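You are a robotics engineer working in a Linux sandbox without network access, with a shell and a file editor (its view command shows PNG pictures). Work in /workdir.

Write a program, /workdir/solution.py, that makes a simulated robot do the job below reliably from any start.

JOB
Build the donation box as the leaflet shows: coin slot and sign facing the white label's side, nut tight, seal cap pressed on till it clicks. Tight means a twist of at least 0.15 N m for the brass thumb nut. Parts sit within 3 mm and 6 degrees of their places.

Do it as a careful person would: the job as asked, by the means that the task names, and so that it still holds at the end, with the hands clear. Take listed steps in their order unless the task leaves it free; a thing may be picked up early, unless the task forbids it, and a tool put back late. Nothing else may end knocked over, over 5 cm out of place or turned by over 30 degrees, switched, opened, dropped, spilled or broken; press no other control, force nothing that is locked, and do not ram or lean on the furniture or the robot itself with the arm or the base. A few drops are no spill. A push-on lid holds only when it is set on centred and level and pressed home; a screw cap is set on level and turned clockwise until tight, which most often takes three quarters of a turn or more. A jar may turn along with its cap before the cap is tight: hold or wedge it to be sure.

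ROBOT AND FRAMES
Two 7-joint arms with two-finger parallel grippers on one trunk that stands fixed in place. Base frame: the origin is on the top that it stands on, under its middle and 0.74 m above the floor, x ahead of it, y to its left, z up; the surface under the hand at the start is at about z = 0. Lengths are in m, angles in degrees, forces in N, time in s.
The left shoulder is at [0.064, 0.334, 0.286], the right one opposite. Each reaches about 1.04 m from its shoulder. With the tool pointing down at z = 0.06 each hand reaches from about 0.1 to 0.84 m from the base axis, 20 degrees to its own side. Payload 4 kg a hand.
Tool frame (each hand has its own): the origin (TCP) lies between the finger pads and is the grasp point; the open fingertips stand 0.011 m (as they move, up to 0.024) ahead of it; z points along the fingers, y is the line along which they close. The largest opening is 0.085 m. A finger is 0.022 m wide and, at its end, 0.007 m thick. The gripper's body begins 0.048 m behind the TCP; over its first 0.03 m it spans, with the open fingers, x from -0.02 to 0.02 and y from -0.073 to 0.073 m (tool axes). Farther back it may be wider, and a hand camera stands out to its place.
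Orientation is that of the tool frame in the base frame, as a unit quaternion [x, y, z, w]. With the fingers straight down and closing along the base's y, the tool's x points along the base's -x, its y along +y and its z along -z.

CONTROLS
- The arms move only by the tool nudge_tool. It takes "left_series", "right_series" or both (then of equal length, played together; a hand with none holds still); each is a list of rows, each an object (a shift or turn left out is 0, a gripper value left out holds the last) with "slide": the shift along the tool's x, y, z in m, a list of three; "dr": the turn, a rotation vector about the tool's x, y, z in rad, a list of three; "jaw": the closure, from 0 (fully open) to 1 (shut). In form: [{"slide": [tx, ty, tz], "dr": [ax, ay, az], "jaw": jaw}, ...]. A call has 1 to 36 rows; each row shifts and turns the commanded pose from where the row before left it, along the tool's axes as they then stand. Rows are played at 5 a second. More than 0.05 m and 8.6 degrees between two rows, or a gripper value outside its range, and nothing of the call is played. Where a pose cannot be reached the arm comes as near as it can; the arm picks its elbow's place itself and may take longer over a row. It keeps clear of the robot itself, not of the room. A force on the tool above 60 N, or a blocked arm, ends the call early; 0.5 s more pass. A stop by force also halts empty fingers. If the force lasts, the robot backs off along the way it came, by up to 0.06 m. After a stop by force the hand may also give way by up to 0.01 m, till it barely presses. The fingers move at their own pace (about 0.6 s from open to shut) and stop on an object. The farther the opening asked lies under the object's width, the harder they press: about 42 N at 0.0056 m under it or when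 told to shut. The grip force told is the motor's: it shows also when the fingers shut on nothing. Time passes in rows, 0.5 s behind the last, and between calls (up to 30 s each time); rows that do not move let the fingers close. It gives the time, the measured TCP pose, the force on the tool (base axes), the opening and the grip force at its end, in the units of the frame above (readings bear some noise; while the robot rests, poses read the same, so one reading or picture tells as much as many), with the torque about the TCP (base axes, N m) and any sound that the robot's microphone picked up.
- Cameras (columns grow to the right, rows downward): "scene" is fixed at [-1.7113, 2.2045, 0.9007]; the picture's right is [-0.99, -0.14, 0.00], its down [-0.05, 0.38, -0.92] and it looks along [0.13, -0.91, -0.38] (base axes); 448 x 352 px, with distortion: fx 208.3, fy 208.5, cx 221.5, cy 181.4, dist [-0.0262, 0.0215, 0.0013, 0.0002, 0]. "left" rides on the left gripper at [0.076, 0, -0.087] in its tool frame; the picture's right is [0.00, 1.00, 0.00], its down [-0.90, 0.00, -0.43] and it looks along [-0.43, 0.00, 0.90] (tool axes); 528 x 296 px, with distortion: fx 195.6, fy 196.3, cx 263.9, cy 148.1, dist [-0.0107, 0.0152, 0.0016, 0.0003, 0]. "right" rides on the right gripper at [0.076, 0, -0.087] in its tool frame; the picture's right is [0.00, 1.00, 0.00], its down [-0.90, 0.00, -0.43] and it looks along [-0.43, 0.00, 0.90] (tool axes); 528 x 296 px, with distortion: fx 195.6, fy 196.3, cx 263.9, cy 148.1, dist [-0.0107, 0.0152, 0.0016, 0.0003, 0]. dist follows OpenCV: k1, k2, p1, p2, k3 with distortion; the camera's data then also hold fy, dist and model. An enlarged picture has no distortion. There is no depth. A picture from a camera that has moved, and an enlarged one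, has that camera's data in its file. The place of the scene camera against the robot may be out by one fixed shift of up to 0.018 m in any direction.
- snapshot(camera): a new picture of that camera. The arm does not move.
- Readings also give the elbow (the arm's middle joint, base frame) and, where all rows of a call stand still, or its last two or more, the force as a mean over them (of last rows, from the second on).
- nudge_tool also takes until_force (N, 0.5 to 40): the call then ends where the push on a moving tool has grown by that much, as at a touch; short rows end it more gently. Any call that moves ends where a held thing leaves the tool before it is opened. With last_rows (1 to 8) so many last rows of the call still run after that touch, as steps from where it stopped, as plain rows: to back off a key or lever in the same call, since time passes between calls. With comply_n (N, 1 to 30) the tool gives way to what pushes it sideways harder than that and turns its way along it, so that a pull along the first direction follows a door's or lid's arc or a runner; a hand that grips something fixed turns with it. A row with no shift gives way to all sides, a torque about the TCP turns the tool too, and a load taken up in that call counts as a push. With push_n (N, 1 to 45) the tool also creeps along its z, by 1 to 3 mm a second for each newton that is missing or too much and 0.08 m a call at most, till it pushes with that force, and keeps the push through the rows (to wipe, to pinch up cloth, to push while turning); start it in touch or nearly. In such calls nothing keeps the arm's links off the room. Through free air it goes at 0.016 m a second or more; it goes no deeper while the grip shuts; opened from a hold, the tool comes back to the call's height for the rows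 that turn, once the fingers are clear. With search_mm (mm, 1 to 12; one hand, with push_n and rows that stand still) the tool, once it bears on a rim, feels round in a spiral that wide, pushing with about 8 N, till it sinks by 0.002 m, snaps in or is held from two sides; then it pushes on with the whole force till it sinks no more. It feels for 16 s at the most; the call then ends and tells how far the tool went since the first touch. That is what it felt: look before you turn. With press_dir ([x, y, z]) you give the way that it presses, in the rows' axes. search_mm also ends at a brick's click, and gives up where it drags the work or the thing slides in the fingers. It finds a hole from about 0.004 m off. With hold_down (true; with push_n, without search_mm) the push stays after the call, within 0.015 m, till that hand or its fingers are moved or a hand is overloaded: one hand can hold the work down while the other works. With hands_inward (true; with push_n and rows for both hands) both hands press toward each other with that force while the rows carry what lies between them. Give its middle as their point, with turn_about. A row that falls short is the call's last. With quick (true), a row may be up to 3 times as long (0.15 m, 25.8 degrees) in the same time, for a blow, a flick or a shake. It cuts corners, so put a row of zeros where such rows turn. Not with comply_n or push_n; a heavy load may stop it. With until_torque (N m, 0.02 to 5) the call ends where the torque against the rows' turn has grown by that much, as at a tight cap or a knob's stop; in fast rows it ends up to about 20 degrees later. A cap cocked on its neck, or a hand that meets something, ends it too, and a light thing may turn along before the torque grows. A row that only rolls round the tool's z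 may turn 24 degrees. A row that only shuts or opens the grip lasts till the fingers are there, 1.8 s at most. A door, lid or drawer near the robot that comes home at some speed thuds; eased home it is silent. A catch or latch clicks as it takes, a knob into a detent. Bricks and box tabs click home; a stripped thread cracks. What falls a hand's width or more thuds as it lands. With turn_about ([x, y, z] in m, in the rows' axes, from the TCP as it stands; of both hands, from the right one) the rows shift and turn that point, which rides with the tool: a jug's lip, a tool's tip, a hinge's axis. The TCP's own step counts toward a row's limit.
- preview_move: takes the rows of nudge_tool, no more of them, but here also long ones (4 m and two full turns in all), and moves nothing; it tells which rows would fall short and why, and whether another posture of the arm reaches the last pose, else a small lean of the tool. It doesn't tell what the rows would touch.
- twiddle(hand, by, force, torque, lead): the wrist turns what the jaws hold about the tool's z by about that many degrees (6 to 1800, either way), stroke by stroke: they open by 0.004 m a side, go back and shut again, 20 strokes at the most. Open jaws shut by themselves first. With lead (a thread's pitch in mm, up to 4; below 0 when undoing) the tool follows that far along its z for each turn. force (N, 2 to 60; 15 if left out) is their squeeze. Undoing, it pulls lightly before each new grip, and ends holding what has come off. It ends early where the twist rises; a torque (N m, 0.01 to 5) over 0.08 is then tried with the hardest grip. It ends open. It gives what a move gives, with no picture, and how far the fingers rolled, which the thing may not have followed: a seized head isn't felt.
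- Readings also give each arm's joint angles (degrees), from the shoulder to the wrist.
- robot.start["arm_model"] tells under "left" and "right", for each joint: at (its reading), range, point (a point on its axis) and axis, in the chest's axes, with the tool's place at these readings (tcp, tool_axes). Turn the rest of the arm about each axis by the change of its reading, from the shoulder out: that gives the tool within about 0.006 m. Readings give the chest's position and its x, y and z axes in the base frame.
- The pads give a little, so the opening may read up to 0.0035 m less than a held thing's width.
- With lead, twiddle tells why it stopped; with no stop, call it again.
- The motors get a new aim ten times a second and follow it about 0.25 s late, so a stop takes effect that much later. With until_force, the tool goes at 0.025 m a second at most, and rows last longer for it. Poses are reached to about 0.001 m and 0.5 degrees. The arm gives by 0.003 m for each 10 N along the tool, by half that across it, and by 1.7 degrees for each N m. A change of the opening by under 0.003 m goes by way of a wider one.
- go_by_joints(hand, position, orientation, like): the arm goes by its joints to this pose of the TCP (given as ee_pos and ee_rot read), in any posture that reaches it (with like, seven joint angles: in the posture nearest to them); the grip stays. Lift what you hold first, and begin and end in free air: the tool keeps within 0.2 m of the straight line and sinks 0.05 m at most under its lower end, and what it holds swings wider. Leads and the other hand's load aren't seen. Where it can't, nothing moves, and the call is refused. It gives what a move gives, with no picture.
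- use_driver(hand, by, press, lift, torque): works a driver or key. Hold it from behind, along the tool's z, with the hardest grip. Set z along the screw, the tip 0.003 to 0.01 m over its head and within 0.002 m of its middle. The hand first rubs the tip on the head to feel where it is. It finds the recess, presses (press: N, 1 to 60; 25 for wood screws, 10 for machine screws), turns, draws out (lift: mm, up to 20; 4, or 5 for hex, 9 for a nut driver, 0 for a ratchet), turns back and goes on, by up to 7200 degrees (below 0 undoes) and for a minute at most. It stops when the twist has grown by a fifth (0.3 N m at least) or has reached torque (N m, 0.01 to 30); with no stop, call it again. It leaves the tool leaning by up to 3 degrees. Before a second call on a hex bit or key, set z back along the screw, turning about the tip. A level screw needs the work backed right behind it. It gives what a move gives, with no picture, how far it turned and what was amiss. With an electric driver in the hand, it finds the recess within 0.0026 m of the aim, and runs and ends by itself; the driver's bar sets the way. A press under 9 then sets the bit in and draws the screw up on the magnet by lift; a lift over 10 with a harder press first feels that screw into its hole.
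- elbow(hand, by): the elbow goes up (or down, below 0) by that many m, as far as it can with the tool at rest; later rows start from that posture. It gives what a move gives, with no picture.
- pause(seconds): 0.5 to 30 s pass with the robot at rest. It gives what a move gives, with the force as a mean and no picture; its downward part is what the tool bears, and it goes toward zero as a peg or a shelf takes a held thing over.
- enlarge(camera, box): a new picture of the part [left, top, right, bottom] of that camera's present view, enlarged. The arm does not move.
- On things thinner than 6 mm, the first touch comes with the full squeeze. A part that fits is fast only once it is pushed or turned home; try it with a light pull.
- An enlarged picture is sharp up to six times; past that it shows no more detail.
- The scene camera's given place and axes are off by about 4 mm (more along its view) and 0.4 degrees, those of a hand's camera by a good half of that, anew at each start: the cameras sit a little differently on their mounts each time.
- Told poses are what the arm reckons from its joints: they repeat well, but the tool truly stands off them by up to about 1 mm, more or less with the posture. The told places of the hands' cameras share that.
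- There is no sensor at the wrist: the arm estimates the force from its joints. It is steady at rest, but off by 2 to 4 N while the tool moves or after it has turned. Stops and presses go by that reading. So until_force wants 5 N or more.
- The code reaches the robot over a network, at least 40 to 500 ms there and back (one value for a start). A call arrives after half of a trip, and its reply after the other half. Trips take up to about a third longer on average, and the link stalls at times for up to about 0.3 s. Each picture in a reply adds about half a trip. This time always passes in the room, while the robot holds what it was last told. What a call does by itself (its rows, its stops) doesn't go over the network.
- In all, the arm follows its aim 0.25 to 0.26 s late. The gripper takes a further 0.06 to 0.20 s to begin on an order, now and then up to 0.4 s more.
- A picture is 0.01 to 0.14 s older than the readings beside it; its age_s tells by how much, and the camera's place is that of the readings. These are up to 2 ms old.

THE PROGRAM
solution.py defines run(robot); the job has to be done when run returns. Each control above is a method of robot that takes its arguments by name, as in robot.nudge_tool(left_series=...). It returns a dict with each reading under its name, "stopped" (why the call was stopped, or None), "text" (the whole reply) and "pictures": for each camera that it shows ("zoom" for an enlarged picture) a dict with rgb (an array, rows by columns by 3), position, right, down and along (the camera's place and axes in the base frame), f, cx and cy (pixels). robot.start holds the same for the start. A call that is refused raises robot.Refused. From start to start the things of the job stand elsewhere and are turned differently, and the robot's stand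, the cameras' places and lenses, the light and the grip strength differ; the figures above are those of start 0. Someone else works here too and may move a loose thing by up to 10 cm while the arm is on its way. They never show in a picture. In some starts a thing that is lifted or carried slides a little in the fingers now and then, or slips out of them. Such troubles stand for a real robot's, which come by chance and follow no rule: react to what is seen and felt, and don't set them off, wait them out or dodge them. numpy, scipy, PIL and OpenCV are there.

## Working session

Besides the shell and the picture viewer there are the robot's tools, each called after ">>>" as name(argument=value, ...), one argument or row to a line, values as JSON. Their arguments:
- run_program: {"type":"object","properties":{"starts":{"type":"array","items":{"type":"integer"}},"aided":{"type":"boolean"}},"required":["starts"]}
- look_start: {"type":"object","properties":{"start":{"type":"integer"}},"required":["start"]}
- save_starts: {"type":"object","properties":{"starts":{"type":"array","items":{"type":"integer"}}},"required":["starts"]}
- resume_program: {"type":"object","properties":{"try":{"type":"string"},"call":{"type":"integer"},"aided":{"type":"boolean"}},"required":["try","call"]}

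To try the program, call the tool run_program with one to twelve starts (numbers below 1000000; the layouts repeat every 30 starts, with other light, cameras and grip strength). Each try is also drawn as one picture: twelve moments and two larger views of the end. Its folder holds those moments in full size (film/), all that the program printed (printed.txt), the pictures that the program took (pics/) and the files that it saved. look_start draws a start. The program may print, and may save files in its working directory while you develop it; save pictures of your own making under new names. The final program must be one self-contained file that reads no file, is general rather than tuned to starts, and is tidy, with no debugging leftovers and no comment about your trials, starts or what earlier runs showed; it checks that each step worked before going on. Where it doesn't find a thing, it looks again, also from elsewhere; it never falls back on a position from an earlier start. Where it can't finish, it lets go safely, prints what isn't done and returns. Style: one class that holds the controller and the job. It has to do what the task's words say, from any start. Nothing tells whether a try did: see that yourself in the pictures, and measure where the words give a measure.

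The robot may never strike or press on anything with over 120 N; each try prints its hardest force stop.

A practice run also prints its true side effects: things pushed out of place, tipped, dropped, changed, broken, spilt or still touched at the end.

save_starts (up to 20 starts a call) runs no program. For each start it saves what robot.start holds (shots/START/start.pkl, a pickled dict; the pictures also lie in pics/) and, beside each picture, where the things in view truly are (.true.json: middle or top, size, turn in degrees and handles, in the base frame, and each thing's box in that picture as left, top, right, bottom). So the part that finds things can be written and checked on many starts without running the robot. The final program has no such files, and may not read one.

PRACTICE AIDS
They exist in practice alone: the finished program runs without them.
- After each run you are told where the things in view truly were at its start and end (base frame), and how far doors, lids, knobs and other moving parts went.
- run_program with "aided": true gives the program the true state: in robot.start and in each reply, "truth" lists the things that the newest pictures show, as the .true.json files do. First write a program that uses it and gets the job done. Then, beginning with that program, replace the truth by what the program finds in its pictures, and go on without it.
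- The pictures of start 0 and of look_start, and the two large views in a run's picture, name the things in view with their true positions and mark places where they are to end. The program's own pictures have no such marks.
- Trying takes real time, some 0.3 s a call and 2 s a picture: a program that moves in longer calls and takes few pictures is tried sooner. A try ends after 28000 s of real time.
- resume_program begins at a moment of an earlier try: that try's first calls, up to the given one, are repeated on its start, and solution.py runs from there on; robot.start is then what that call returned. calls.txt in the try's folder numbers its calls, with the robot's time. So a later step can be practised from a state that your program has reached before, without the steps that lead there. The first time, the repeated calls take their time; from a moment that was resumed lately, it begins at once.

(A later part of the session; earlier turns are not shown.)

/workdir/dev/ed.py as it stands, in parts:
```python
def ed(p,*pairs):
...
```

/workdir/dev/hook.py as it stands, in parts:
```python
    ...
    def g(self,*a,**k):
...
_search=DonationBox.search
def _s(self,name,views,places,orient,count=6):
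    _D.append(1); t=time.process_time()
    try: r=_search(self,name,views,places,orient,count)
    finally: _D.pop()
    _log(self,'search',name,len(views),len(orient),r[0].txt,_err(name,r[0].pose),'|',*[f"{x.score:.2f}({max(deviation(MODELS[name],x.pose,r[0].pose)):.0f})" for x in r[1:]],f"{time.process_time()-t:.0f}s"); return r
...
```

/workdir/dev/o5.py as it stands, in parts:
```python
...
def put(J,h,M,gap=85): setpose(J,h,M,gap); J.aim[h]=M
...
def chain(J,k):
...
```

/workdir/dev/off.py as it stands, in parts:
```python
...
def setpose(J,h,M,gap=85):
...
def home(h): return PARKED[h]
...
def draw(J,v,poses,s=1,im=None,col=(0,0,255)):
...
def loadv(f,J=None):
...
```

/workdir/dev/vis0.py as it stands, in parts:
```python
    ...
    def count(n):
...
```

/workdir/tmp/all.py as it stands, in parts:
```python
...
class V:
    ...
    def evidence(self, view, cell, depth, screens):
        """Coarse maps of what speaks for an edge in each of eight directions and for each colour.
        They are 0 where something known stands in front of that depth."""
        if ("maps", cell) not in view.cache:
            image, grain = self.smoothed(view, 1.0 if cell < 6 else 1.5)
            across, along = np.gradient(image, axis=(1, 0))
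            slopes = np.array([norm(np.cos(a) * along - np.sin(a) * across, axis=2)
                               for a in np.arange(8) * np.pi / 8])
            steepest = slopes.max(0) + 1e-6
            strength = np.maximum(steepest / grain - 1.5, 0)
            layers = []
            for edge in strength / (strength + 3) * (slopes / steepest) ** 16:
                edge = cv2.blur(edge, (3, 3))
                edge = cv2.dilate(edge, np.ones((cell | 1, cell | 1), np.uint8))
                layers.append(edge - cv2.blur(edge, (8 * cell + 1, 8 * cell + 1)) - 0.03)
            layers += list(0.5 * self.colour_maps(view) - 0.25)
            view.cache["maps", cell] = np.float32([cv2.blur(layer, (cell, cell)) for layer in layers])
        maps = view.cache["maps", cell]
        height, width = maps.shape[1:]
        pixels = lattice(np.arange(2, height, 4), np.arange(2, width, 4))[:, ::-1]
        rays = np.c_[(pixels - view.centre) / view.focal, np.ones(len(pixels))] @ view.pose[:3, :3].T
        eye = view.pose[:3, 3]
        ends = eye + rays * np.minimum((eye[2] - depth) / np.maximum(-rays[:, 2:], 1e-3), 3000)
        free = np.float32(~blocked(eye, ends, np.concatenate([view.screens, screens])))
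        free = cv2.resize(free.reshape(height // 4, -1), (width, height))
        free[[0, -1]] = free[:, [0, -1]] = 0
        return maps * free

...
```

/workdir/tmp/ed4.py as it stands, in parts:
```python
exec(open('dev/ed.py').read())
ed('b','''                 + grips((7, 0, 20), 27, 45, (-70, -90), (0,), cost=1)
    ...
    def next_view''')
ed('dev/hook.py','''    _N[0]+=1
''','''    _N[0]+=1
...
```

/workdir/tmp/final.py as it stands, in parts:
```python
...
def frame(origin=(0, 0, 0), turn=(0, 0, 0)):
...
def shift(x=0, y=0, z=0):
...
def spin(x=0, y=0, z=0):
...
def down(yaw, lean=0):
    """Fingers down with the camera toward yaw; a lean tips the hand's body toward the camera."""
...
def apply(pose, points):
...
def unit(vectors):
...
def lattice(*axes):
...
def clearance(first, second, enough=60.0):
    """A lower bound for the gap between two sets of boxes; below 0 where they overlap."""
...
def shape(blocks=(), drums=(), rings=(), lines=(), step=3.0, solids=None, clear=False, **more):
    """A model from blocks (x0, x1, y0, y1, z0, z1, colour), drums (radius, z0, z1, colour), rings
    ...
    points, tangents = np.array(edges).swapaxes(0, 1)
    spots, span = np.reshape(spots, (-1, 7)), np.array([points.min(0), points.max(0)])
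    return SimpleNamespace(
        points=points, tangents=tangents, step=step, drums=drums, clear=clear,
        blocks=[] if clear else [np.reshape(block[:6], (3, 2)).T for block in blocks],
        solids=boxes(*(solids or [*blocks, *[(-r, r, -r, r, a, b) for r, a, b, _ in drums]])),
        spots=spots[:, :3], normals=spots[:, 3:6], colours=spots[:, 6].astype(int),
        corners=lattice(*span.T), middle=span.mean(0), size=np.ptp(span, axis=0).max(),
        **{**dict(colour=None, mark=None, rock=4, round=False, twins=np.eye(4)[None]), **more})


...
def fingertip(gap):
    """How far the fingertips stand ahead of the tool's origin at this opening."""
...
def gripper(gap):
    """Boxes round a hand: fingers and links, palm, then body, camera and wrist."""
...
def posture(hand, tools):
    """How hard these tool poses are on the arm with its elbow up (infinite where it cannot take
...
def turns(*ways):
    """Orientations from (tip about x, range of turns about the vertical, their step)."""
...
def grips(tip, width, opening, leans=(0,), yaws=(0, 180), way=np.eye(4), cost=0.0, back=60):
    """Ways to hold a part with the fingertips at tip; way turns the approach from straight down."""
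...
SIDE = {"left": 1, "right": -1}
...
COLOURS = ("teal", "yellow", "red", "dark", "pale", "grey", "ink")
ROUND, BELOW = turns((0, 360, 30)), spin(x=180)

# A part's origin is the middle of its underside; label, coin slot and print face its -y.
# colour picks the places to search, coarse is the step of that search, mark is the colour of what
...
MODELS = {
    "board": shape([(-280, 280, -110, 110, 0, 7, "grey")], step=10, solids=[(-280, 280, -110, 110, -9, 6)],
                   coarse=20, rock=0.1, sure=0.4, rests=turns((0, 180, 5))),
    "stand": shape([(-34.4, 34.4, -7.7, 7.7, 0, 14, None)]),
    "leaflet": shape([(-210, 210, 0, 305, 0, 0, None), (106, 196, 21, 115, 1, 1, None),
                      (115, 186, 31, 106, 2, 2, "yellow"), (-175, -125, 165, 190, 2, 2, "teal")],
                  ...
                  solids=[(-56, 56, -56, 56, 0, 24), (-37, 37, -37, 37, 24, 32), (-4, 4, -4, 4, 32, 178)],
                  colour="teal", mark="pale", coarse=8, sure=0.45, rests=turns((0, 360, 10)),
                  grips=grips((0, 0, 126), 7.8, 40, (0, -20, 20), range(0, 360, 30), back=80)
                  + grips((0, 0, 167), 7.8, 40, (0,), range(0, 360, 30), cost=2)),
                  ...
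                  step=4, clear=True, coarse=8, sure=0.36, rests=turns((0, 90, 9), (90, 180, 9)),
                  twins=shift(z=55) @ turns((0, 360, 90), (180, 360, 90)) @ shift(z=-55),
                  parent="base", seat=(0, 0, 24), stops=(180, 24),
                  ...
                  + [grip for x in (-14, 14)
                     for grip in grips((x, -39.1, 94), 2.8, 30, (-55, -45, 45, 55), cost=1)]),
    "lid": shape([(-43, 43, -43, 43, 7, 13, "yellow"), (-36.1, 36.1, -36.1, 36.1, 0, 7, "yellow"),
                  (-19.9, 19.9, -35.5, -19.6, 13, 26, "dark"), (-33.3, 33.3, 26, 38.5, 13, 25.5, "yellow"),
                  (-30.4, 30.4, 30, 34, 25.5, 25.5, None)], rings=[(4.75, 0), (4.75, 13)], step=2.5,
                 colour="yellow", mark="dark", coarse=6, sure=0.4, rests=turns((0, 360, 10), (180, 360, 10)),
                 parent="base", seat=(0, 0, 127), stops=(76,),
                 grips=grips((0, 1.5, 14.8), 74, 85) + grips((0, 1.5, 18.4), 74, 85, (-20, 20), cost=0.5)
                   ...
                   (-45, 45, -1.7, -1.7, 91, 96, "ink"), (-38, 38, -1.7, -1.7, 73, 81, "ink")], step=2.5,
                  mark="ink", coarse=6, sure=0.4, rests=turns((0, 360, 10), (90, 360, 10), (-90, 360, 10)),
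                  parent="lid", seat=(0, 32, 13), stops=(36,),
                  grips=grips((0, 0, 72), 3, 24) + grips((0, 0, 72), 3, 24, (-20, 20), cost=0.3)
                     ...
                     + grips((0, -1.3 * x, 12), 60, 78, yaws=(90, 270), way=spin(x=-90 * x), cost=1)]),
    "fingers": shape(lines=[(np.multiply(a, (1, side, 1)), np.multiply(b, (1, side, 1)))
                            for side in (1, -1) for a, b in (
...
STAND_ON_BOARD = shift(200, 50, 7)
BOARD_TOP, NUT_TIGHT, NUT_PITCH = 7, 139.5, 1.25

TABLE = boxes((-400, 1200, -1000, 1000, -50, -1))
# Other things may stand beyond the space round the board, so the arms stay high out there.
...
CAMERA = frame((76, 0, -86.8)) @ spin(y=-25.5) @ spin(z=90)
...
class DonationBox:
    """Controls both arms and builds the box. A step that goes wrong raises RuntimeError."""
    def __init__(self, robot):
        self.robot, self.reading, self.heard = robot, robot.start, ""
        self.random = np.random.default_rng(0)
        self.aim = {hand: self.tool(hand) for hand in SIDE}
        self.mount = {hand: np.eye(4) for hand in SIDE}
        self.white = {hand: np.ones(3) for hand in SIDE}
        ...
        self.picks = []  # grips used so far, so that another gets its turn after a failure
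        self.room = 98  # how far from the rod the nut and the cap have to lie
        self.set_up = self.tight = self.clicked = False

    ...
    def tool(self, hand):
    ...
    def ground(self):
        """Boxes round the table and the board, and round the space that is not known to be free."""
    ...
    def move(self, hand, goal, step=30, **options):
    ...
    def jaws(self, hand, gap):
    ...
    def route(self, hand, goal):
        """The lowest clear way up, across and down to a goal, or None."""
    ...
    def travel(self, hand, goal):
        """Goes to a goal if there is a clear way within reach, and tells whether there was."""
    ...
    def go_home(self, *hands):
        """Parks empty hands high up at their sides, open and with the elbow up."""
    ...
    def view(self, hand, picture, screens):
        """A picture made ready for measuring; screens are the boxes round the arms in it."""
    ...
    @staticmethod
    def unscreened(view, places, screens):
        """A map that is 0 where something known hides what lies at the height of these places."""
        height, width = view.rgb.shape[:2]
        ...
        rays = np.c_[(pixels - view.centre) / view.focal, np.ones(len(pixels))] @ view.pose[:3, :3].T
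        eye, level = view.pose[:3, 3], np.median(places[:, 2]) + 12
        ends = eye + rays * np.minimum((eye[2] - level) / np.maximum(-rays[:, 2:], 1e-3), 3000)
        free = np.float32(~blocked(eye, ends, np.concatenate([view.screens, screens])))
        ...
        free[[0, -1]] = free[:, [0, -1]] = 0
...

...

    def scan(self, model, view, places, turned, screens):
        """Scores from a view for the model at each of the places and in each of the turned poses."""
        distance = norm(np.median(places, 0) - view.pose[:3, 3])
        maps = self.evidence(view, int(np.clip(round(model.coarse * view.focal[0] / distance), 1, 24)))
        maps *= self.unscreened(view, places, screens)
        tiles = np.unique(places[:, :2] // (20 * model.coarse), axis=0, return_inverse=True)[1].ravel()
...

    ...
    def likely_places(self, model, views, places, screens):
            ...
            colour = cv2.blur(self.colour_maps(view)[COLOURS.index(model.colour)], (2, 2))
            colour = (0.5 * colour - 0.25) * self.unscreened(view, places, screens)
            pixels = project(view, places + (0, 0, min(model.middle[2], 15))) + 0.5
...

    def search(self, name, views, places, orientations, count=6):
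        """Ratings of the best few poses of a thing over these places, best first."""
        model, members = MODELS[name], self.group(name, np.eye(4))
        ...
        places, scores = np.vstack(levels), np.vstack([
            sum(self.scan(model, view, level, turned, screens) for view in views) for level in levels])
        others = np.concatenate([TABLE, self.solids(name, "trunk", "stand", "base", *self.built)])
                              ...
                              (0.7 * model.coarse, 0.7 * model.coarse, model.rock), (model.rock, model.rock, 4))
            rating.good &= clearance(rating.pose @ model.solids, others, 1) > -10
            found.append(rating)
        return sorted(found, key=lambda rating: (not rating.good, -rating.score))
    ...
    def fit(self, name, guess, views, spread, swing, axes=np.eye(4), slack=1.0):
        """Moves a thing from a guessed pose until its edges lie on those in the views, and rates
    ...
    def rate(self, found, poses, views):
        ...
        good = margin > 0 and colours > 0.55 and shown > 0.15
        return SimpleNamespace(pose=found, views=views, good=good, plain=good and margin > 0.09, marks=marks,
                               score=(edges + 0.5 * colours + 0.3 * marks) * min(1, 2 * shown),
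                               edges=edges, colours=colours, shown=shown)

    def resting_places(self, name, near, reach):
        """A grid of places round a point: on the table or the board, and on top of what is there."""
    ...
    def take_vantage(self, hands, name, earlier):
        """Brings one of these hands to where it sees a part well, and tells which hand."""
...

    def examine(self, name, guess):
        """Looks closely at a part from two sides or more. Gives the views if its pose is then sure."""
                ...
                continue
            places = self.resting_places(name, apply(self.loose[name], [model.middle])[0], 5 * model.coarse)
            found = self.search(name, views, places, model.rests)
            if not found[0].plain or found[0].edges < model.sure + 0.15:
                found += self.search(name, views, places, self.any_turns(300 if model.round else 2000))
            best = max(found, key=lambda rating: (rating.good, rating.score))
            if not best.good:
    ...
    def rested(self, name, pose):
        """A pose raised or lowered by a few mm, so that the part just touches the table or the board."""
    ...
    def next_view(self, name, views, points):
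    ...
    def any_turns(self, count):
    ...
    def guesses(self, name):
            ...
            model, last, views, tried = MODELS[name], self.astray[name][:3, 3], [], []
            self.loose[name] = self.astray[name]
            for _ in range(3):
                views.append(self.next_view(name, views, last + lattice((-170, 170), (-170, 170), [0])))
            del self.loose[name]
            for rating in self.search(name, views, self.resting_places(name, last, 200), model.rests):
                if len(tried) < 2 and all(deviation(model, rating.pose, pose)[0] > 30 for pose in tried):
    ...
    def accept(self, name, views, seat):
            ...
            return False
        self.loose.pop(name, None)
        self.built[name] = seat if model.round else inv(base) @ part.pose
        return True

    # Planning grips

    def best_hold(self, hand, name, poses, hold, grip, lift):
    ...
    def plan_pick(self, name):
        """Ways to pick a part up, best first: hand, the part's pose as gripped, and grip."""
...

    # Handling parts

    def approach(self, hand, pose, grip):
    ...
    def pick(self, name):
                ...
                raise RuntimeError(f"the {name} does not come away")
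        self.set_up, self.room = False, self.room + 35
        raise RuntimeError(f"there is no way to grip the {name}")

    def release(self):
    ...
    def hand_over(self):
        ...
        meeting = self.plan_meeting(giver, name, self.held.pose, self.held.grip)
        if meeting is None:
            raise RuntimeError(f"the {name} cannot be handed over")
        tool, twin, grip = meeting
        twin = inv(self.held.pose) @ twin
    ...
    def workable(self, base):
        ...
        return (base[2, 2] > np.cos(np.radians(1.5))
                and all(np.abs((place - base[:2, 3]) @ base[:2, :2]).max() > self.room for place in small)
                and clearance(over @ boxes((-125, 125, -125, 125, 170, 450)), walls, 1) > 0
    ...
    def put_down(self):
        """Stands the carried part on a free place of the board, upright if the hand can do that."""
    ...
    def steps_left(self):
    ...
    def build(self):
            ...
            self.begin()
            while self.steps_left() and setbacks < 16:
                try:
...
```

View /workdir/tmp/m.png

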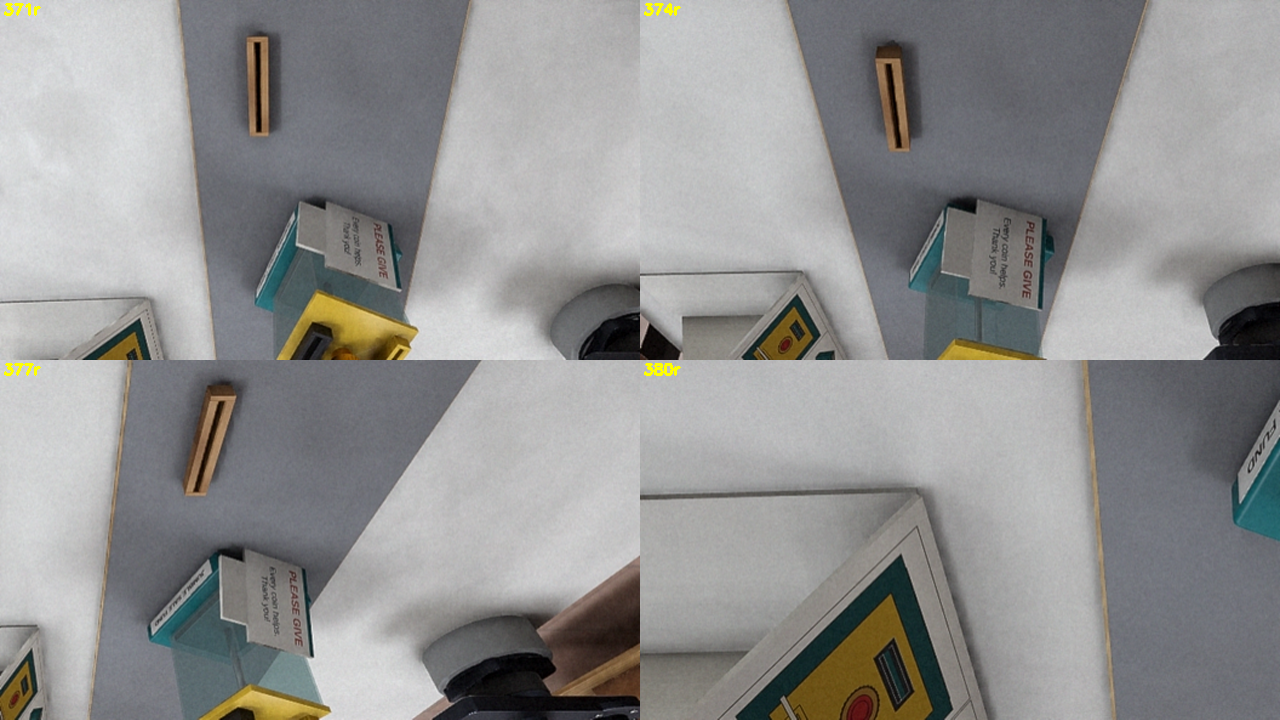

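```bash
cd /workdir; ls runs | tr '\n' ' '; cat > dev/stat.py <<'E'
import re,glob,sys,collections,numpy as np
D=collections.defaultdict(list)
for f in sorted(glob.glob('runs/0[23][0-9]*/log.txt')):
    if f<'runs/027': continue
    for l in open(f):
        m=re.search(r'(search|rate) (\S+) (?:(\d+) (\d+) )?e([\d.]+) c([\d.]+) m([-\d.]+) s([\d.]+) =([\d.]+)( BAD)? .*ERR\[([-\d.]+), ([-\d.]+), ([-\d.]+)\]',l)
        if not m: continue
        e=np.linalg.norm([float(m[i]) for i in (11,12,13)])
        kind=m[1] if m[1]=='rate' else ('survey' if int(m[3])>5 else 'search')
        D[m[2],kind,e<6].append(float(m[5]))
for k in sorted(D): v=np.array(D[k]); print(k,len(v),np.round(np.percentile(v,[0,5,25,50,75,95,100]),2))
E
python3 dev/stat.py
```

```text
002_start1 004_start0 005_start15 006_start1 006_start12 006_start29 007_start13 007_start15 007_start16 007_start4 008_start15 009_start15 010_start15 011_start15 012_start15 013_start15 014_start15 015_start15 016_start15 017_start15 018_start15 019_start15 020_start0 020_start1 020_start2 020_start3 020_start4 020_start5 021_start10 021_start11 021_start12 021_start13 021_start14 021_start15 021_start16 021_start17 021_start6 021_start7 021_start8 021_start9 022_start18 022_start19 022_start20 022_start21 022_start22 022_start23 022_start24 022_start25 022_start26 022_start27 022_start28 022_start29 023_start5 024_start18 024_start21 024_start3 025_start21 026_start18 026_start22 027_start13 027_start18 027_start22 028_start13 029_start0 029_start13 029_start18 029_start5 030_start11 030_start13 030_start24 030_start29 030_start7 031_start11 031_start14 031_start24 031_start25 031_start7 ('base', 'rate', np.False_) 3 [0.16 0.16 0.16 0.17 0.34 0.48 0.51]
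('base', 'rate', np.True_) 84 [0.56 0.59 0.67 0.7  0.75 0.8  0.84]
('base', 'search', np.False_) 11 [0.32 0.32 0.35 0.42 0.47 0.5  0.53]
('base', 'search', np.True_) 75 [0.44 0.52 0.6  0.62 0.71 0.76 0.79]
('base', 'survey', np.True_) 21 [0.53 0.55 0.69 0.7  0.71 0.73 0.73]
('base+case', 'rate', np.True_) 103 [0.29 0.34 0.46 0.49 0.57 0.64 0.71]
('base+case+lid', 'rate', np.True_) 65 [0.29 0.45 0.51 0.56 0.6  0.63 0.66]
('base+case+lid+nut', 'rate', np.False_) 13 [0.2  0.2  0.21 0.22 0.25 0.27 0.28]
('base+case+lid+nut', 'rate', np.True_) 158 [0.26 0.35 0.49 0.54 0.57 0.63 0.65]
('base+case+lid+nut+cap', 'rate', np.True_) 42 [0.55 0.56 0.57 0.6  0.62 0.66 0.68]
('board', 'survey', np.False_) 17 [0.68 0.68 0.73 0.75 0.76 0.76 0.78]
('cap', 'rate', np.False_) 1 [0.05 0.05 0.05 0.05 0.05 0.05 0.05]
('cap', 'rate', np.True_) 70 [0.59 0.63 0.66 0.7  0.75 0.79 0.85]
('cap', 'search', np.False_) 7 [0.06 0.06 0.43 0.81 0.83 0.84 0.84]
('cap', 'search', np.True_) 14 [0.65 0.65 0.65 0.73 0.8  0.85 0.87]
('cap', 'survey', np.True_) 17 [0.68 0.69 0.69 0.72 0.73 0.75 0.75]
('case', 'rate', np.False_) 18 [0.07 0.2  0.27 0.28 0.3  0.36 0.37]
('case', 'rate', np.True_) 107 [0.38 0.44 0.48 0.52 0.55 0.61 0.66]
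('case', 'search', np.False_) 2 [0.23 0.23 0.24 0.25 0.26 0.27 0.27]
('case', 'search', np.True_) 50 [0.4  0.4  0.41 0.42 0.52 0.61 0.66]
('case', 'survey', np.False_) 2 [0.36 0.36 0.36 0.36 0.36 0.36 0.36]
('case', 'survey', np.True_) 17 [0.39 0.39 0.48 0.5  0.5  0.56 0.6 ]
('leaflet', 'survey', np.False_) 17 [0.58 0.58 0.59 0.61 0.62 0.66 0.68]
('lid', 'rate', np.True_) 92 [0.55 0.59 0.62 0.64 0.67 0.7  0.74]
('lid', 'search', np.False_) 9 [0.23 0.25 0.33 0.41 0.45 0.48 0.5 ]
('lid', 'search', np.True_) 26 [0.7  0.7  0.72 0.74 0.76 0.78 0.78]
('lid', 'survey', np.True_) 17 [0.64 0.65 0.67 0.69 0.7  0.71 0.73]
('nut', 'rate', np.True_) 127 [0.58 0.62 0.67 0.69 0.72 0.75 0.82]
('nut', 'search', np.False_) 1 [0.78 0.78 0.78 0.78 0.78 0.78 0.78]
('nut', 'search', np.True_) 38 [0.67 0.7  0.72 0.73 0.76 0.79 0.86]
('nut', 'survey', np.False_) 2 [0.63 0.63 0.63 0.63 0.63 0.63 0.63]
('nut', 'survey', np.True_) 15 [0.67 0.67 0.7  0.73 0.74 0.78 0.8 ]
('sign', 'rate', np.False_) 34 [0.07 0.08 0.09 0.1  0.11 0.14 0.16]
('sign', 'rate', np.True_) 95 [0.53 0.6  0.65 0.73 0.79 0.86 0.91]
('sign', 'search', np.False_) 56 [0.29 0.42 0.43 0.45 0.47 0.51 0.54]
('sign', 'search', np.True_) 14 [0.61 0.61 0.68 0.71 0.74 0.81 0.82]
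```

```bash
cd /workdir; for r in runs/029* runs/030* runs/031*; do a=$(ls -tr $r/v*.pkl | head -1); b=$(ls -t $r/v*.pkl | head -1); echo $r $(stat -c %y $a | cut -c12-19) $(stat -c %y $b | cut -c12-19) $(grep -c . $r/calls.txt) $(tail -1 $r/calls.txt | cut -c1-60) pics $(ls $r/v*.pkl | wc -l) cpu $(grep -o ' [0-9]*s$' $r/log.txt | tr -d 's' | awk '{s+=$1} END {print s}'); done; ls runs/031_start7; du -sh runs; df -h . | tail -1; nproc; free -m
```

```text
runs/029_start0 12:11:25 12:30:09 410 410 798.5 s go_by_joints pics 86 cpu 110
runs/029_start13 12:11:31 12:58:54 1282 1282 2414.2 s go_by_joints pics 127 cpu 110
runs/029_start18 12:11:31 12:28:13 380 380 684.1 s go_by_joints pics 83 cpu 88
runs/029_start5 12:11:32 12:29:51 402 402 769.9 s go_by_joints pics 85 cpu 94
runs/030_start11 13:10:39 13:33:10 445 445 997.8 s go_by_joints pics 103 cpu 105
runs/030_start13 13:10:38 13:29:01 351 351 759.4 s go_by_joints pics 94 cpu 85
runs/030_start24 13:11:06 13:34:55 9217 9217 28103.6 s nudge_tool pics 102 cpu 134
runs/030_start29 13:10:35 13:30:06 381 381 812.7 s go_by_joints pics 98 cpu 84
runs/030_start7 13:10:34 13:30:29 11402 11402 24821.3 s nudge_tool pics 115 cpu 135
runs/031_start11 21:19:33 21:41:25 354 354 846.8 s go_by_joints pics 85 cpu 133
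runs/031_start14 21:19:28 21:28:31 153 153 279.6 s go_by_joints pics 44 cpu 107
runs/031_start24 21:19:27 22:03:54 557 557 1712.5 s nudge_tool pics 138 cpu 419
runs/031_start25 21:19:28 21:41:59 395 395 879.8 s go_by_joints pics 94 cpu 104
runs/031_start7 21:20:03 21:42:44 405 405 927.7 s go_by_joints pics 104 cpu 106
calls.txt
film
film.png
log.txt
pics
printed.txt
solution.py
v005.pkl
v006.pkl
v009.pkl
v012.pkl
v015.pkl
v018.pkl
v021.pkl
v024.pkl
v028.pkl
v031.pkl
v034.pkl
v037.pkl
v040.pkl
v043.pkl
v047.pkl
v050.pkl
v056.pkl
v068.pkl
v071.pkl
v077.pkl
v080.pkl
v084.pkl
v094.pkl
v095.pkl
v098.pkl
v099.pkl
v104.pkl
v105.pkl
v109.pkl
v110.pkl
v112.pkl
v113.pkl
v116.pkl
v117.pkl
v120.pkl
v121.pkl
v128.pkl
v131.pkl
v137.pkl
v147.pkl
v148.pkl
v152.pkl
v153.pkl
v156.pkl
v157.pkl
v165.pkl
v168.pkl
v172.pkl
v185.pkl
v188.pkl
v193.pkl
v196.pkl
v199.pkl
v202.pkl
v205.pkl
v211.pkl
v221.pkl
v222.pkl
v225.pkl
v226.pkl
v229.pkl
v230.pkl
v241.pkl
v242.pkl
v252.pkl
v253.pkl
v263.pkl
v264.pkl
v272.pkl
v273.pkl
v282.pkl
v283.pkl
v291.pkl
v292.pkl
v300.pkl
v303.pkl
v309.pkl
v319.pkl
v320.pkl
v325.pkl
v326.pkl
v328.pkl
v329.pkl
v335.pkl
v336.pkl
v338.pkl
v339.pkl
v343.pkl
v344.pkl
v353.pkl
v354.pkl
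v362.pkl
v366.pkl
v371.pkl
v380.pkl
v381.pkl
v384.pkl
v385.pkl
v387.pkl
v388.pkl
v395.pkl
v396.pkl
v399.pkl
v400.pkl
2.0G	runs
/dev/vda        252G  3.6G   78G   5% /
2
               total        used        free      shared  buff/cache   available
Mem:            3984         369        3515          13         334        3614
Swap:              0           0           0
```

```bash
cd /workdir; grep -h "left the fingers" runs/02[4-9]*/printed.txt runs/03*/printed.txt -H | sort | uniq -c; cat dev/o5.py
```

```text
      1 runs/025_start21/printed.txt:Trying again: the case has left the fingers.
      3 runs/027_start22/printed.txt:Trying again: the lid has left the fingers.
      1 runs/029_start5/printed.txt:Trying again: the nut has left the fingers.
      1 runs/030_start24/printed.txt:Trying again: the base has left the fingers.
      2 runs/030_start24/printed.txt:Trying again: the lid has left the fingers.
      1 runs/030_start7/printed.txt:Trying again: the nut has left the fingers.
      1 runs/031_start14/printed.txt:Setback: the base has left the fingers.
      1 runs/031_start24/printed.txt:Setback: the sign has left the fingers.
      1 runs/031_start25/printed.txt:Setback: the nut has left the fingers.
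      1 runs/031_start7/printed.txt:Setback: the nut has left the fingers.
exec(open('dev/off.py').read())
def put(J,h,M,gap=85): setpose(J,h,M,gap); J.aim[h]=M
def trav(self,h,goal):
    if self.route(h,goal) is None: return False
    put(self,h,goal,self.gap(h)); return True
DonationBox.travel=trav
def chain(J,k):
    keep=dict(J.loose)
    try:
        for h in SIDE: put(J,h,home(h))
        for h,p,g in J.plan_pick(k):
            put(J,h,home(h),g.opening)
            if J.travel(h,p@g.pose@shift(z=-g.back)): break
            put(J,h,home(h))
        else: return 'NOPICK'
        put(J,h,shift(z=20)@p@g.pose,g.width); del J.loose[k]; J.held=SimpleNamespace(hand=h,name=k,grip=g,pose=inv(g.pose)); out='ok'
        if np.isinf(J.seating(h,k,g.pose,g)[0]):
            m=J.plan_meeting(h,k,inv(g.pose),g); out='meet'
            if m is None: return 'NOMEET'
            if not J.travel(h,m[0]): return 'NOROUTE-giver'
            g=m[2]; o=OTHER[h]; put(J,o,home(o),g.opening)
            if not J.travel(o,m[0]@m[1]@g.pose@shift(z=-g.back)): return 'NOROUTE-taker'
            put(J,o,m[0]@m[1]@g.pose,g.width); put(J,h,home(h)); h=o; J.held=SimpleNamespace(hand=h,name=k,grip=g,pose=inv(g.pose))
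        seat=J.seating(h,k,g.pose,g)[1]
        if not J.travel(h,seat@shift(z=MODELS[k].stops[0])@g.pose): return 'NOROUTE-seat'
        try: J.take_vantage([OTHER[h]],k,[(J.tool(h)@CAMERA)[:3,3]])
        except RuntimeError: return 'NOVANTAGE'
        return out
    finally: J.held=None; J.loose=keep
rng=np.random.default_rng(int(sys.argv[2])); drop=sys.argv[1]=='drop'
for s in map(int,sys.argv[3:]):
    t=pickle.load(open(f'data/s{s}.pkl','rb'))[1]; J=new(); t0=time.time()
    J.loose={k:truepose(t,k) for k in KEY}; J.loose['stand']=J.loose['sign']; out=f'{s}:'
    if not J.workable(J.loose['base']) or T(t,'base')['tilt']>1:
        fp=J.free_places('base',upright(J.loose['base'])); out+=' moved' if fp else ' NOPLACE'
        if fp: J.loose['base']=fp[0]
    for k in ORDER:
        m=MODELS[k]
        if drop:
            old=J.loose.pop(k)
            while 1:
                R=spin(z=rng.uniform(0,360))@spin(x=rng.choice(dict(case=[90],lid=[0,180],nut=[70,90,90,180],cap=[90,90,180],sign=[90,-90])[k]))
                p=frame((*J.loose['base'][:2,3]+rng.uniform(-200,200,2),0))@R@frame(-m.middle); p[2,3]-=apply(p,m.points)[:,2].min()-3.5; p=J.rested(k,p)
                if clearance(p@m.solids,J.solids('board'),5)>2 and p[0,3]>80: break
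            J.loose[k]=p
        r=chain(J,k); out+=f' {k}:{r}'
        if r.startswith('NO'): out+=f"(t{angle(J.loose[k][:3,2],(0,0,1)):.0f} at{J.loose[k][:2,3].round()} rel{(inv(J.loose['base'])@J.loose[k])[:2,3].round()})"
        J.loose.pop(k,None); J.built[k]=inv(J.loose['base'])@J.seats(k)[0]@shift(z=-7*(k=='nut'))
    print(out,f'{time.time()-t0:.0f}s',flush=True)
```

```bash
cd /workdir; cp -r src tmp/src_2230; python3 - <<'E'
exec(open('dev/ed.py').read())
ed('b','mark="ink", coarse=6, sure=0.4,','mark="ink", coarse=6, sure=0.48,',
 '''(-55, -45, 45, 55), cost=1)]),
    "lid"''','''(-55, -45, 45, 55), cost=1)]
                  + [grip for lean, side in product((35, 50, 70), (-1, 1))
                     for grip in grips((0, -18, 86), 81, 85, (side * lean,), (-side * 90,), cost=3)]),
    "lid"''')
ed('c','''        self.room = 98  # how far from the rod the nut and the cap have to lie
''','')
ed('d','''            rating.good &= clearance(rating.pose @ model.solids, others, 1) > -10
''','''            rating.good &= rating.strong or clearance(rating.pose @ model.solids, others, 1) > -10
''',
'''        return SimpleNamespace(pose=found, views=views, good=good, plain=good and margin > 0.09, marks=marks,
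                               score=(edges + 0.5 * colours + 0.3 * marks) * min(1, 2 * shown),
                               edges=edges, colours=colours, shown=shown)''',
'''        return SimpleNamespace(pose=found, views=views, good=good, plain=good and margin > 0.09,
                               strong=good and margin > 0.15, marks=marks,
                               score=(edges + 0.5 * colours + 0.3 * marks) * min(1, 2 * shown),
                               edges=edges, colours=colours, shown=shown)''')
ed('e','''            places = self.resting_places(name, apply(self.loose[name], [model.middle])[0], 5 * model.coarse)
            found = self.search(name, views, places, model.rests)
            if not found[0].plain or found[0].edges < model.sure + 0.15:
                found += self.search(name, views, places, self.any_turns(300 if model.round else 2000))
''','''            found = self.search_near(name, views, apply(self.loose[name], [model.middle])[0], 5 * model.coarse)
            found.append(self.fit(name, self.loose[name], views, 3, 3))
''',
'''    def examine(self''','''    def search_near(self, name, views, point, reach):
        """Ratings of poses round a point, best first: with the part at rest, or else leaning any way."""
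        model = MODELS[name]
        found = self.search(name, views, self.resting_places(name, point, reach), model.rests)
        if not found[0].strong:
            found += self.search(name, views, self.resting_places(name, point, min(reach, 110)),
                                 self.any_turns(300 if model.round else 2000))
        return sorted(found, key=lambda rating: (not rating.good, -rating.score))

    def examine(self''',
'''self.search(name, views, self.resting_places(name, last, 200), model.rests):''','''self.search_near(name, views, last, 200):''')
ed('f','''        self.set_up, self.room = False, self.room + 35
        raise RuntimeError(f"there is no way to grip the {name}")
''','''        self.shove(name)
        raise RuntimeError(f"there was no way to grip the {name} where it lay")

    def shove(self, name):
        """Pushes a part out into the open with shut fingers."""
        self.go_home(*SIDE)
        for hand, (over, start, *_, end) in self.plan_shove(name)[:40]:
            self.jaws(hand, 0)
            if self.travel(hand, over):
                if self.move(hand, start, 10, until_force=8):
                    self.move(hand, end, 10, until_force=10)
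                    self.astray[name] = frame(self.loose.pop(name)[:3, 3] + (end - start)[:3, 3])
                self.move(hand, self.aim[hand] @ inv(start) @ over, 15)
                return
''',
'''    # Handling parts
''','''    def plan_shove(self, name):
        """Ways to push a part clear of what is next to it, best first: hand and tool poses."""
        model, pose, options = MODELS[name], self.loose[name], []
        solids, middle = pose @ model.solids, apply(pose, [model.middle])[0]
        others, fingers = self.solids(name, "board"), gripper(0)
        things = np.concatenate([others, self.ground()])
        tips = np.array([down(yaw, lean) for yaw, lean in lattice(range(0, 360, 30), (0, -25, 25, -45, 45))])
        for way in turns((0, 360, 15))[:, :3, 0]:
            slides = np.array([frame(way * distance) for distance in np.linspace(0, 50 + model.size, 5)])
            if clearance(slides[:, None] @ solids, things, 1) < min(clearance(solids, things, 1), 0) - 2:
                continue
            merit = clearance(slides[-1] @ solids, others) / 8 + way @ unit((380, 0, 0) - middle)
            behind = middle + way * (((apply(pose, model.points) - middle) @ way).min() - 16) - (0, 0, 2)
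            for start in frame(behind) @ tips @ shift(z=-fingertip(0)):
                run = np.array([start @ shift(z=-60), *(slides @ start)])
                room = min(clearance(run[:, None] @ fingers, others, 8), clearance(start @ fingers, solids, 8))
                if room > 0.5 and clearance(run[:, None] @ fingers, self.ground(), 1) > 0:
                    options += [(posture(hand, run)[0].max() - room / 4 - merit, hand, run) for hand in SIDE]
        return [(hand, run) for cost, hand, run in sorted(options, key=lambda item: item[0]) if cost < np.inf]

    # Handling parts
''',
'''        if meeting is None:
            raise RuntimeError(f"the {name} cannot be handed over")''','''        if meeting is None:
            self.put_down()
            raise RuntimeError(f"the {name} cannot be handed over as it was held")''',
'> self.room for place','> 98 for place',
'while self.steps_left() and setbacks < 16:','while self.steps_left() and setbacks < 20 and self.reading["clock"] < PATIENCE:')
ed('b','BOARD_TOP, NUT_TIGHT, NUT_PITCH = 7, 139.5, 1.25\n','BOARD_TOP, NUT_TIGHT, NUT_PITCH = 7, 139.5, 1.25\nPATIENCE = 2400  # s after which no new step is begun\n')
E
cat > dev/t1.py <<'E'
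exec(open('dev/off.py').read())
vs=[]
for n in (371,374,377):
    J,v,d=loadv(f'runs/031_start24/v{n}.pkl'); vs.append(v)
last=J.loose.pop('sign')[:3,3]; print(last)
for seed in range(3):
    J.random=np.random.default_rng(seed)
    t=time.time(); f=J.search_near('sign',vs,last,200); print(time.time()-t)
    for r in f[:4]: print(r.good,r.plain,round(r.edges,2),round(r.score,2),apply(r.pose,[MODELS['sign'].middle])[0],r.pose[:3,1],r.pose[:3,2])
J.loose['sign']=f[0].pose
cv2.imwrite('tmp/m.png',np.hstack([draw(J,v,{'sign':f[0].pose},1) for v in vs]))
for h in SIDE: setpose(J,h,home(h)); J.aim[h]=home(h)
print([ (h,g.pose[:3,3]) for h,p,g in J.plan_pick('sign')])
t=time.time(); o=J.plan_shove('sign'); print(len(o),time.time()-t)
for h,r in o[:3]: print(h,r[1][:3,3],r[1][:3,2],r[-1][:3,3])
import resource; print(resource.getrusage(0).ru_maxrss/1e3)
E
python3 dev/t1.py
```

```text
[ 340.9 -156.5    0. ]
65.09884786605835
True False 0.51 1.01 [491.76  -6.62   2.06] [0.01 0.01 1.  ] [-1.    0.    0.01]
True False 0.52 0.99 [245.9  -97.46  55.31] [ 0.94 -0.   -0.34] [-0.05 -0.99 -0.12]
True False 0.5 0.98 [ 248.4  -137.36   65.15] [ 0.94 -0.   -0.34] [-0.3   0.42 -0.86]
False False 0.48 0.97 [ 244.4  -205.43   54.46] [ 0.94  0.01 -0.33] [0.17 0.86 0.49]
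62.90953731536865
True False 0.51 1.01 [491.75  -6.72   2.14] [0.01 0.01 1.  ] [-1.    0.    0.01]
True False 0.51 0.99 [ 245.24 -108.33   52.22] [ 0.94 -0.   -0.34] [ 0.08 -0.97  0.24]
False False 0.48 0.97 [ 245.12 -201.12   56.56] [ 0.94  0.01 -0.33] [-0.33 -0.05 -0.94]
False False 0.47 0.96 [ 243.26 -229.72   50.8 ] [ 0.94  0.01 -0.33] [ 0.1  -0.96  0.26]
51.99088454246521
True False 0.51 1.01 [491.77  -6.67   2.07] [0.01 0.01 1.  ] [-1.    0.    0.01]
False False 0.48 0.83 [ 242.07 -115.72   52.11] [-0.94  0.    0.35] [0.05 0.99 0.14]
False False 0.33 0.83 [492.15 -77.21   4.64] [-0.05  0.01  1.  ] [-1.   -0.01 -0.05]
False False 0.3 0.8 [ 176.36 -143.48    3.84] [ 0.03 -0.01  1.  ] [ 1.    0.   -0.03]
[]
0 0.7732412815093994
290.344
```

```bash
cd /workdir; python3 - <<'E'
exec(open('dev/ed.py').read())
ed('d','''    def unscreened(view, places, screens):
        """A map that is 0 where something known hides what lies at the height of these places."""''',
'''    def unscreened(view, level, screens):
        """A map that is 0 where something known hides what lies at that height."""''',
'''        eye, level = view.pose[:3, 3], np.median(places[:, 2]) + 12
''','''        eye = view.pose[:3, 3]
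''',
'''    def scan(self, model, view, places, turned, screens):
        """Scores from a view for the model at each of the places and in each of the turned poses."""''',
'''    def scan(self, model, view, places, turned, screens, height):
        """Scores from a view for the model at each of the places and in each of the turned poses."""''',
'maps *= self.unscreened(view, places, screens)','maps *= self.unscreened(view, np.median(places[:, 2]) + height, screens)',
'* self.unscreened(view, places, screens)','* self.unscreened(view, np.median(places[:, 2]) + 12, screens)',
'''    def search(self, name, views, places, orientations, count=6):
        """Ratings of the best few poses of a thing over these places, best first."""''',
'''    def search(self, name, views, places, orientations, count=6, height=12):
        """Ratings of the best few poses of a thing over these places, best first. What is hidden at
        that height over the places does not count."""''',
'level, turned, screens) for view','level, turned, screens, height) for view')
ed('e','self.any_turns(300 if model.round else 2000))','self.any_turns(300 if model.round else 2000), 10, 0.75 * model.size)')
ed('dev/hook.py','def _s(self,name,views,places,orient,count=6):','def _s(self,name,views,places,orient,*more):','orient,count)\n    finally','orient,*more)\n    finally')
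E
sed -i 's/for seed in range(3)/for seed in range(2)/' dev/t1.py; python3 dev/t1.py
```

```text
[ 340.9 -156.5    0. ]
56.157047271728516
True False 0.51 1.01 [491.76  -6.62   2.06] [0.01 0.01 1.  ] [-1.    0.    0.01]
True False 0.52 0.99 [ 248.04 -102.91   64.38] [ 0.94 -0.01 -0.34] [-0.31  0.38 -0.87]
True False 0.52 0.99 [245.9  -97.46  55.31] [ 0.94 -0.   -0.34] [-0.05 -0.99 -0.12]
True False 0.5 0.98 [ 248.4  -137.36   65.15] [ 0.94 -0.   -0.34] [-0.3   0.42 -0.86]
58.105307817459106
True True 0.72 1.19 [ 307.58 -126.36   51.06] [-0.34 -0.91  0.25] [-0.94  0.35  0.  ]
True False 0.51 1.01 [491.75  -6.72   2.14] [0.01 0.01 1.  ] [-1.    0.    0.01]
True False 0.51 0.99 [ 245.24 -108.33   52.22] [ 0.94 -0.   -0.34] [ 0.08 -0.97  0.24]
True False 0.5 0.99 [ 244.64 -166.66   55.98] [ 0.94  0.01 -0.33] [-0.33 -0.04 -0.94]
[]
2 0.4732170104980469
left [ 364.9  -151.95   71.01] [ 0.21  0.37 -0.91] [ 223.88 -114.17   71.01]
left [ 245.88 -102.55   71.01] [ 0.21  0.37 -0.91] [ 372.31 -175.55   71.01]
290.696
```

View /workdir/tmp/m.png

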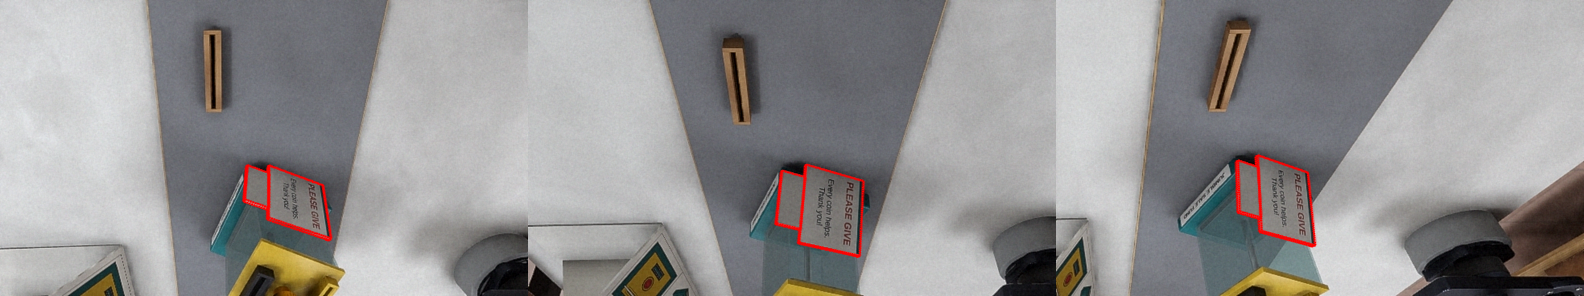

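```bash
cd /workdir; python3 - <<'E'
exec(open('dev/ed.py').read())
ed('b','''    "fingers": shape(''','''    "patch": shape(rings=[(50, 10), (100, 10), (150, 10)], step=20, solids=[(0, 0, 0, 0, 0, 0)]),
    "fingers": shape(''',
'''ROUND, BELOW = turns((0, 360, 30)), spin(x=180)
''','''ROUND, BELOW = turns((0, 360, 30)), spin(x=180)
LEANING = turns(*((tip, 360, 12) for tip in range(0, 360, 15)))
''',
'''rests=turns((0, 360, 10)),
                  grips=grips((0, 0, 126)''','''rests=turns((0, 360, 10)), edges=[spin(), spin(z=90)],
                  grips=grips((0, 0, 126)''',
'''                  twins=shift(z=55)''','''                  edges=[spin(), spin(y=90)], twins=shift(z=55)''',
'''                 parent="base", seat=(0, 0, 127)''','''                 edges=[spin(), spin(z=90)], parent="base", seat=(0, 0, 127)''',
'''                  parent="lid", seat''','''                  edges=[spin(), spin(y=90)], parent="lid", seat''')
ed('a','round=False, twins','round=False, edges=[spin()], twins')
ed('e','self.any_turns(300 if model.round else 2000), 10,','np.concatenate([LEANING @ edge for edge in model.edges]), 10,',
'''            self.loose[name] = self.astray[name]
            for _ in range(3):
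                views.append(self.next_view(name, views, last + lattice((-170, 170), (-170, 170), [0])))
            del self.loose[name]
''','''            self.loose.pop(name, None)
            self.loose["patch"] = shift(*last[:2])
            for _ in range(4):
                views.append(self.next_view("patch", views, last + lattice((-170, 170), (-170, 170), [0])))
            del self.loose["patch"]
''')
E
cat >> dev/t1.py <<'E'
def trav(self,h,goal):
    if self.route(h,goal) is None: return False
    setpose(self,h,goal); self.aim[h]=goal; return True
DonationBox.travel=trav
del J.loose['sign']; J.loose['patch']=shift(*last[:2]); eyes=[]
for i in range(4):
    h=J.take_vantage(list(SIDE),'patch',eyes); eyes.append((J.tool(h)@CAMERA)[:3,3]); print(h,eyes[-1]-last)
E
sed -i 's/for seed in range(2)/for seed in range(1)/' dev/t1.py; python3 dev/t1.py
```

```text
[ 340.9 -156.5    0. ]
43.02003312110901
True True 0.71 1.19 [ 307.62 -126.68   51.1 ] [-0.34 -0.91  0.25] [-0.94  0.35  0.  ]
True False 0.54 1.01 [ 244.26 -116.59   55.06] [ 0.94 -0.   -0.34] [-0.34  0.   -0.94]
True False 0.51 1.01 [491.76  -6.62   2.06] [0.01 0.01 1.  ] [-1.    0.    0.01]
True False 0.49 0.79 [ 244.04 -126.5    54.08] [-0.94  0.    0.34] [-0.34  0.04 -0.94]
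[]
2 0.37476325035095215
left [ 364.93 -152.27   71.04] [ 0.21  0.37 -0.91] [ 223.91 -114.49   71.04]
left [ 245.9  -102.87   71.04] [ 0.21  0.37 -0.91] [ 372.34 -175.87   71.04]
280.188
right [   0.18 -300.    330.  ]
right [ 259.99 -150.    330.  ]
right [ 99.18  98.99 410.  ]
right [-139.82    0.    410.  ]
```

```bash
cd /workdir; python3 - <<'E'
exec(open('dev/ed.py').read())
ed('dev/o5.py','rng.uniform(-200,200,2)','rng.uniform(-130,130,2)',
'''        r=chain(J,k); out+=f' {k}:{r}'
''','''        r=chain(J,k); out+=f' {k}:{r}'
        for _ in range(2):
          if r=='NOPICK':
            for h in SIDE: put(J,h,home(h),0)
            o=J.plan_shove(k)
            for h,run in o[:40]:
                if J.travel(h,run[0]):
                    d=(run[-1]-run[1])[:3,3]; J.loose[k]=J.rested(k,frame(d-8*unit(d))@J.loose[k]); r=chain(J,k); out+=f'>shove({len(o)})>{r}'; break
            else: out+=f'>NOSHOVE({len(o)})'; break
''')
E
(python3 dev/o5.py drop 1 0 1 2 3 4 5 6 7 8 9 10 11 12 13 14 > tmp/a.txt 2>&1 &) ; python3 dev/o5.py drop 2 15 16 17 18 19 20 21 22 23 24 25 26 27 28 29 > tmp/b.txt 2>&1; sleep 20; cat tmp/a.txt tmp/b.txt
```

```text
0: moved case:ok lid:meet nut:meet cap:NOMEET(t90 at[ 205. -106.] rel[-107.   79.]) sign:meet 12s
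1: moved case:ok lid:meet nut:meet cap:NOPICK>NOSHOVE(0)(t90 at[401. -70.] rel[ 53. -84.]) sign:NOPICK>shove(26)>meet 11s
2: moved case:NOROUTE-taker(t90 at[298.  67.] rel[ 82. -67.]) lid:meet nut:NOPICK>NOSHOVE(0)(t90 at[312. -29.] rel[68. 29.]) cap:ok sign:NOPICK>shove(116)>meet 11s
3: case:meet lid:meet nut:NOPICK>shove(28)>NOPICK>shove(77)>NOPICK(t90 at[ -48. -149.] rel[ 109. -248.]) cap:NOPICK>shove(19)>NOPICK>shove(245)>NOMEET(t90 at[ 74. 183.] rel[-223. -126.]) sign:meet 14s
4: moved case:ok lid:ok nut:NOPICK>shove(115)>ok cap:ok sign:NOPICK>shove(126)>meet 6s
5: case:ok lid:ok nut:ok cap:ok sign:meet 5s
6: case:ok lid:ok nut:ok cap:NOPICK>NOSHOVE(2)(t180 at[184. -92.] rel[ 14. -88.]) sign:meet 4s
7: moved case:ok lid:ok nut:ok cap:NOMEET(t180 at[ 375. -192.] rel[-78. -48.]) sign:meet 4s
8: moved case:ok lid:meet nut:ok cap:ok sign:meet 5s
9: moved case:ok lid:meet nut:meet cap:NOPICK>NOSHOVE(0)(t180 at[456. -52.] rel[47. 76.]) sign:meet 8s
10: case:ok lid:meet nut:ok cap:meet sign:meet 8s
11: moved case:ok lid:meet nut:ok cap:NOMEET(t180 at[384.  75.] rel[-105.   15.]) sign:meet 11s
12: moved case:ok lid:meet nut:meet cap:NOMEET(t180 at[574. -54.] rel[-95.  19.]) sign:NOPICK>shove(16)>meet 16s
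13: case:ok lid:meet nut:meet cap:NOMEET(t180 at[305. 131.] rel[-71.   4.]) sign:meet 11s
14: moved case:ok lid:ok nut:meet cap:NOPICK>NOSHOVE(0)(t90 at[ 277. -187.] rel[ -1. -78.]) sign:meet 7s
15: moved case:ok lid:meet nut:meet cap:NOPICK>NOSHOVE(0)(t90 at[355. -17.] rel[125.  32.]) sign:meet 16s
16: case:ok lid:ok nut:ok cap:ok sign:NOPICK>shove(108)>meet 7s
17: moved case:ok lid:ok nut:meet cap:meet sign:meet 14s
18: case:ok lid:meet nut:ok cap:meet sign:meet 10s
19: moved case:ok lid:meet nut:ok cap:meet sign:NOPICK>shove(22)>meet 10s
20: case:meet lid:meet nut:meet cap:ok sign:NOPICK>shove(38)>meet 10s
21: case:ok lid:meet nut:meet cap:meet sign:NOPICK>shove(16)>meet 9s
22: case:ok lid:ok nut:meet cap:NOMEET(t90 at[282.  72.] rel[-112.  -18.]) sign:NOPICK>shove(105)>meet 8s
23: moved case:ok lid:meet nut:ok cap:NOPICK>shove(53)>meet sign:meet 9s
24: moved case:ok lid:ok nut:ok cap:ok sign:meet 5s
25: case:ok lid:meet nut:meet cap:NOPICK>shove(110)>ok sign:meet 11s
26: moved case:ok lid:ok nut:ok cap:meet sign:meet 8s
27: moved case:ok lid:meet nut:meet cap:NOMEET(t180 at[521. -71.] rel[-143.   75.]) sign:meet 18s
28: case:ok lid:meet nut:ok cap:meet sign:NOPICK>shove(23)>meet 9s
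29: moved case:ok lid:ok nut:meet cap:NOPICK>shove(40)>NOPICK>shove(19)>NOPICK(t180 at[ 185. -276.] rel[174.   5.]) sign:meet 26s
```

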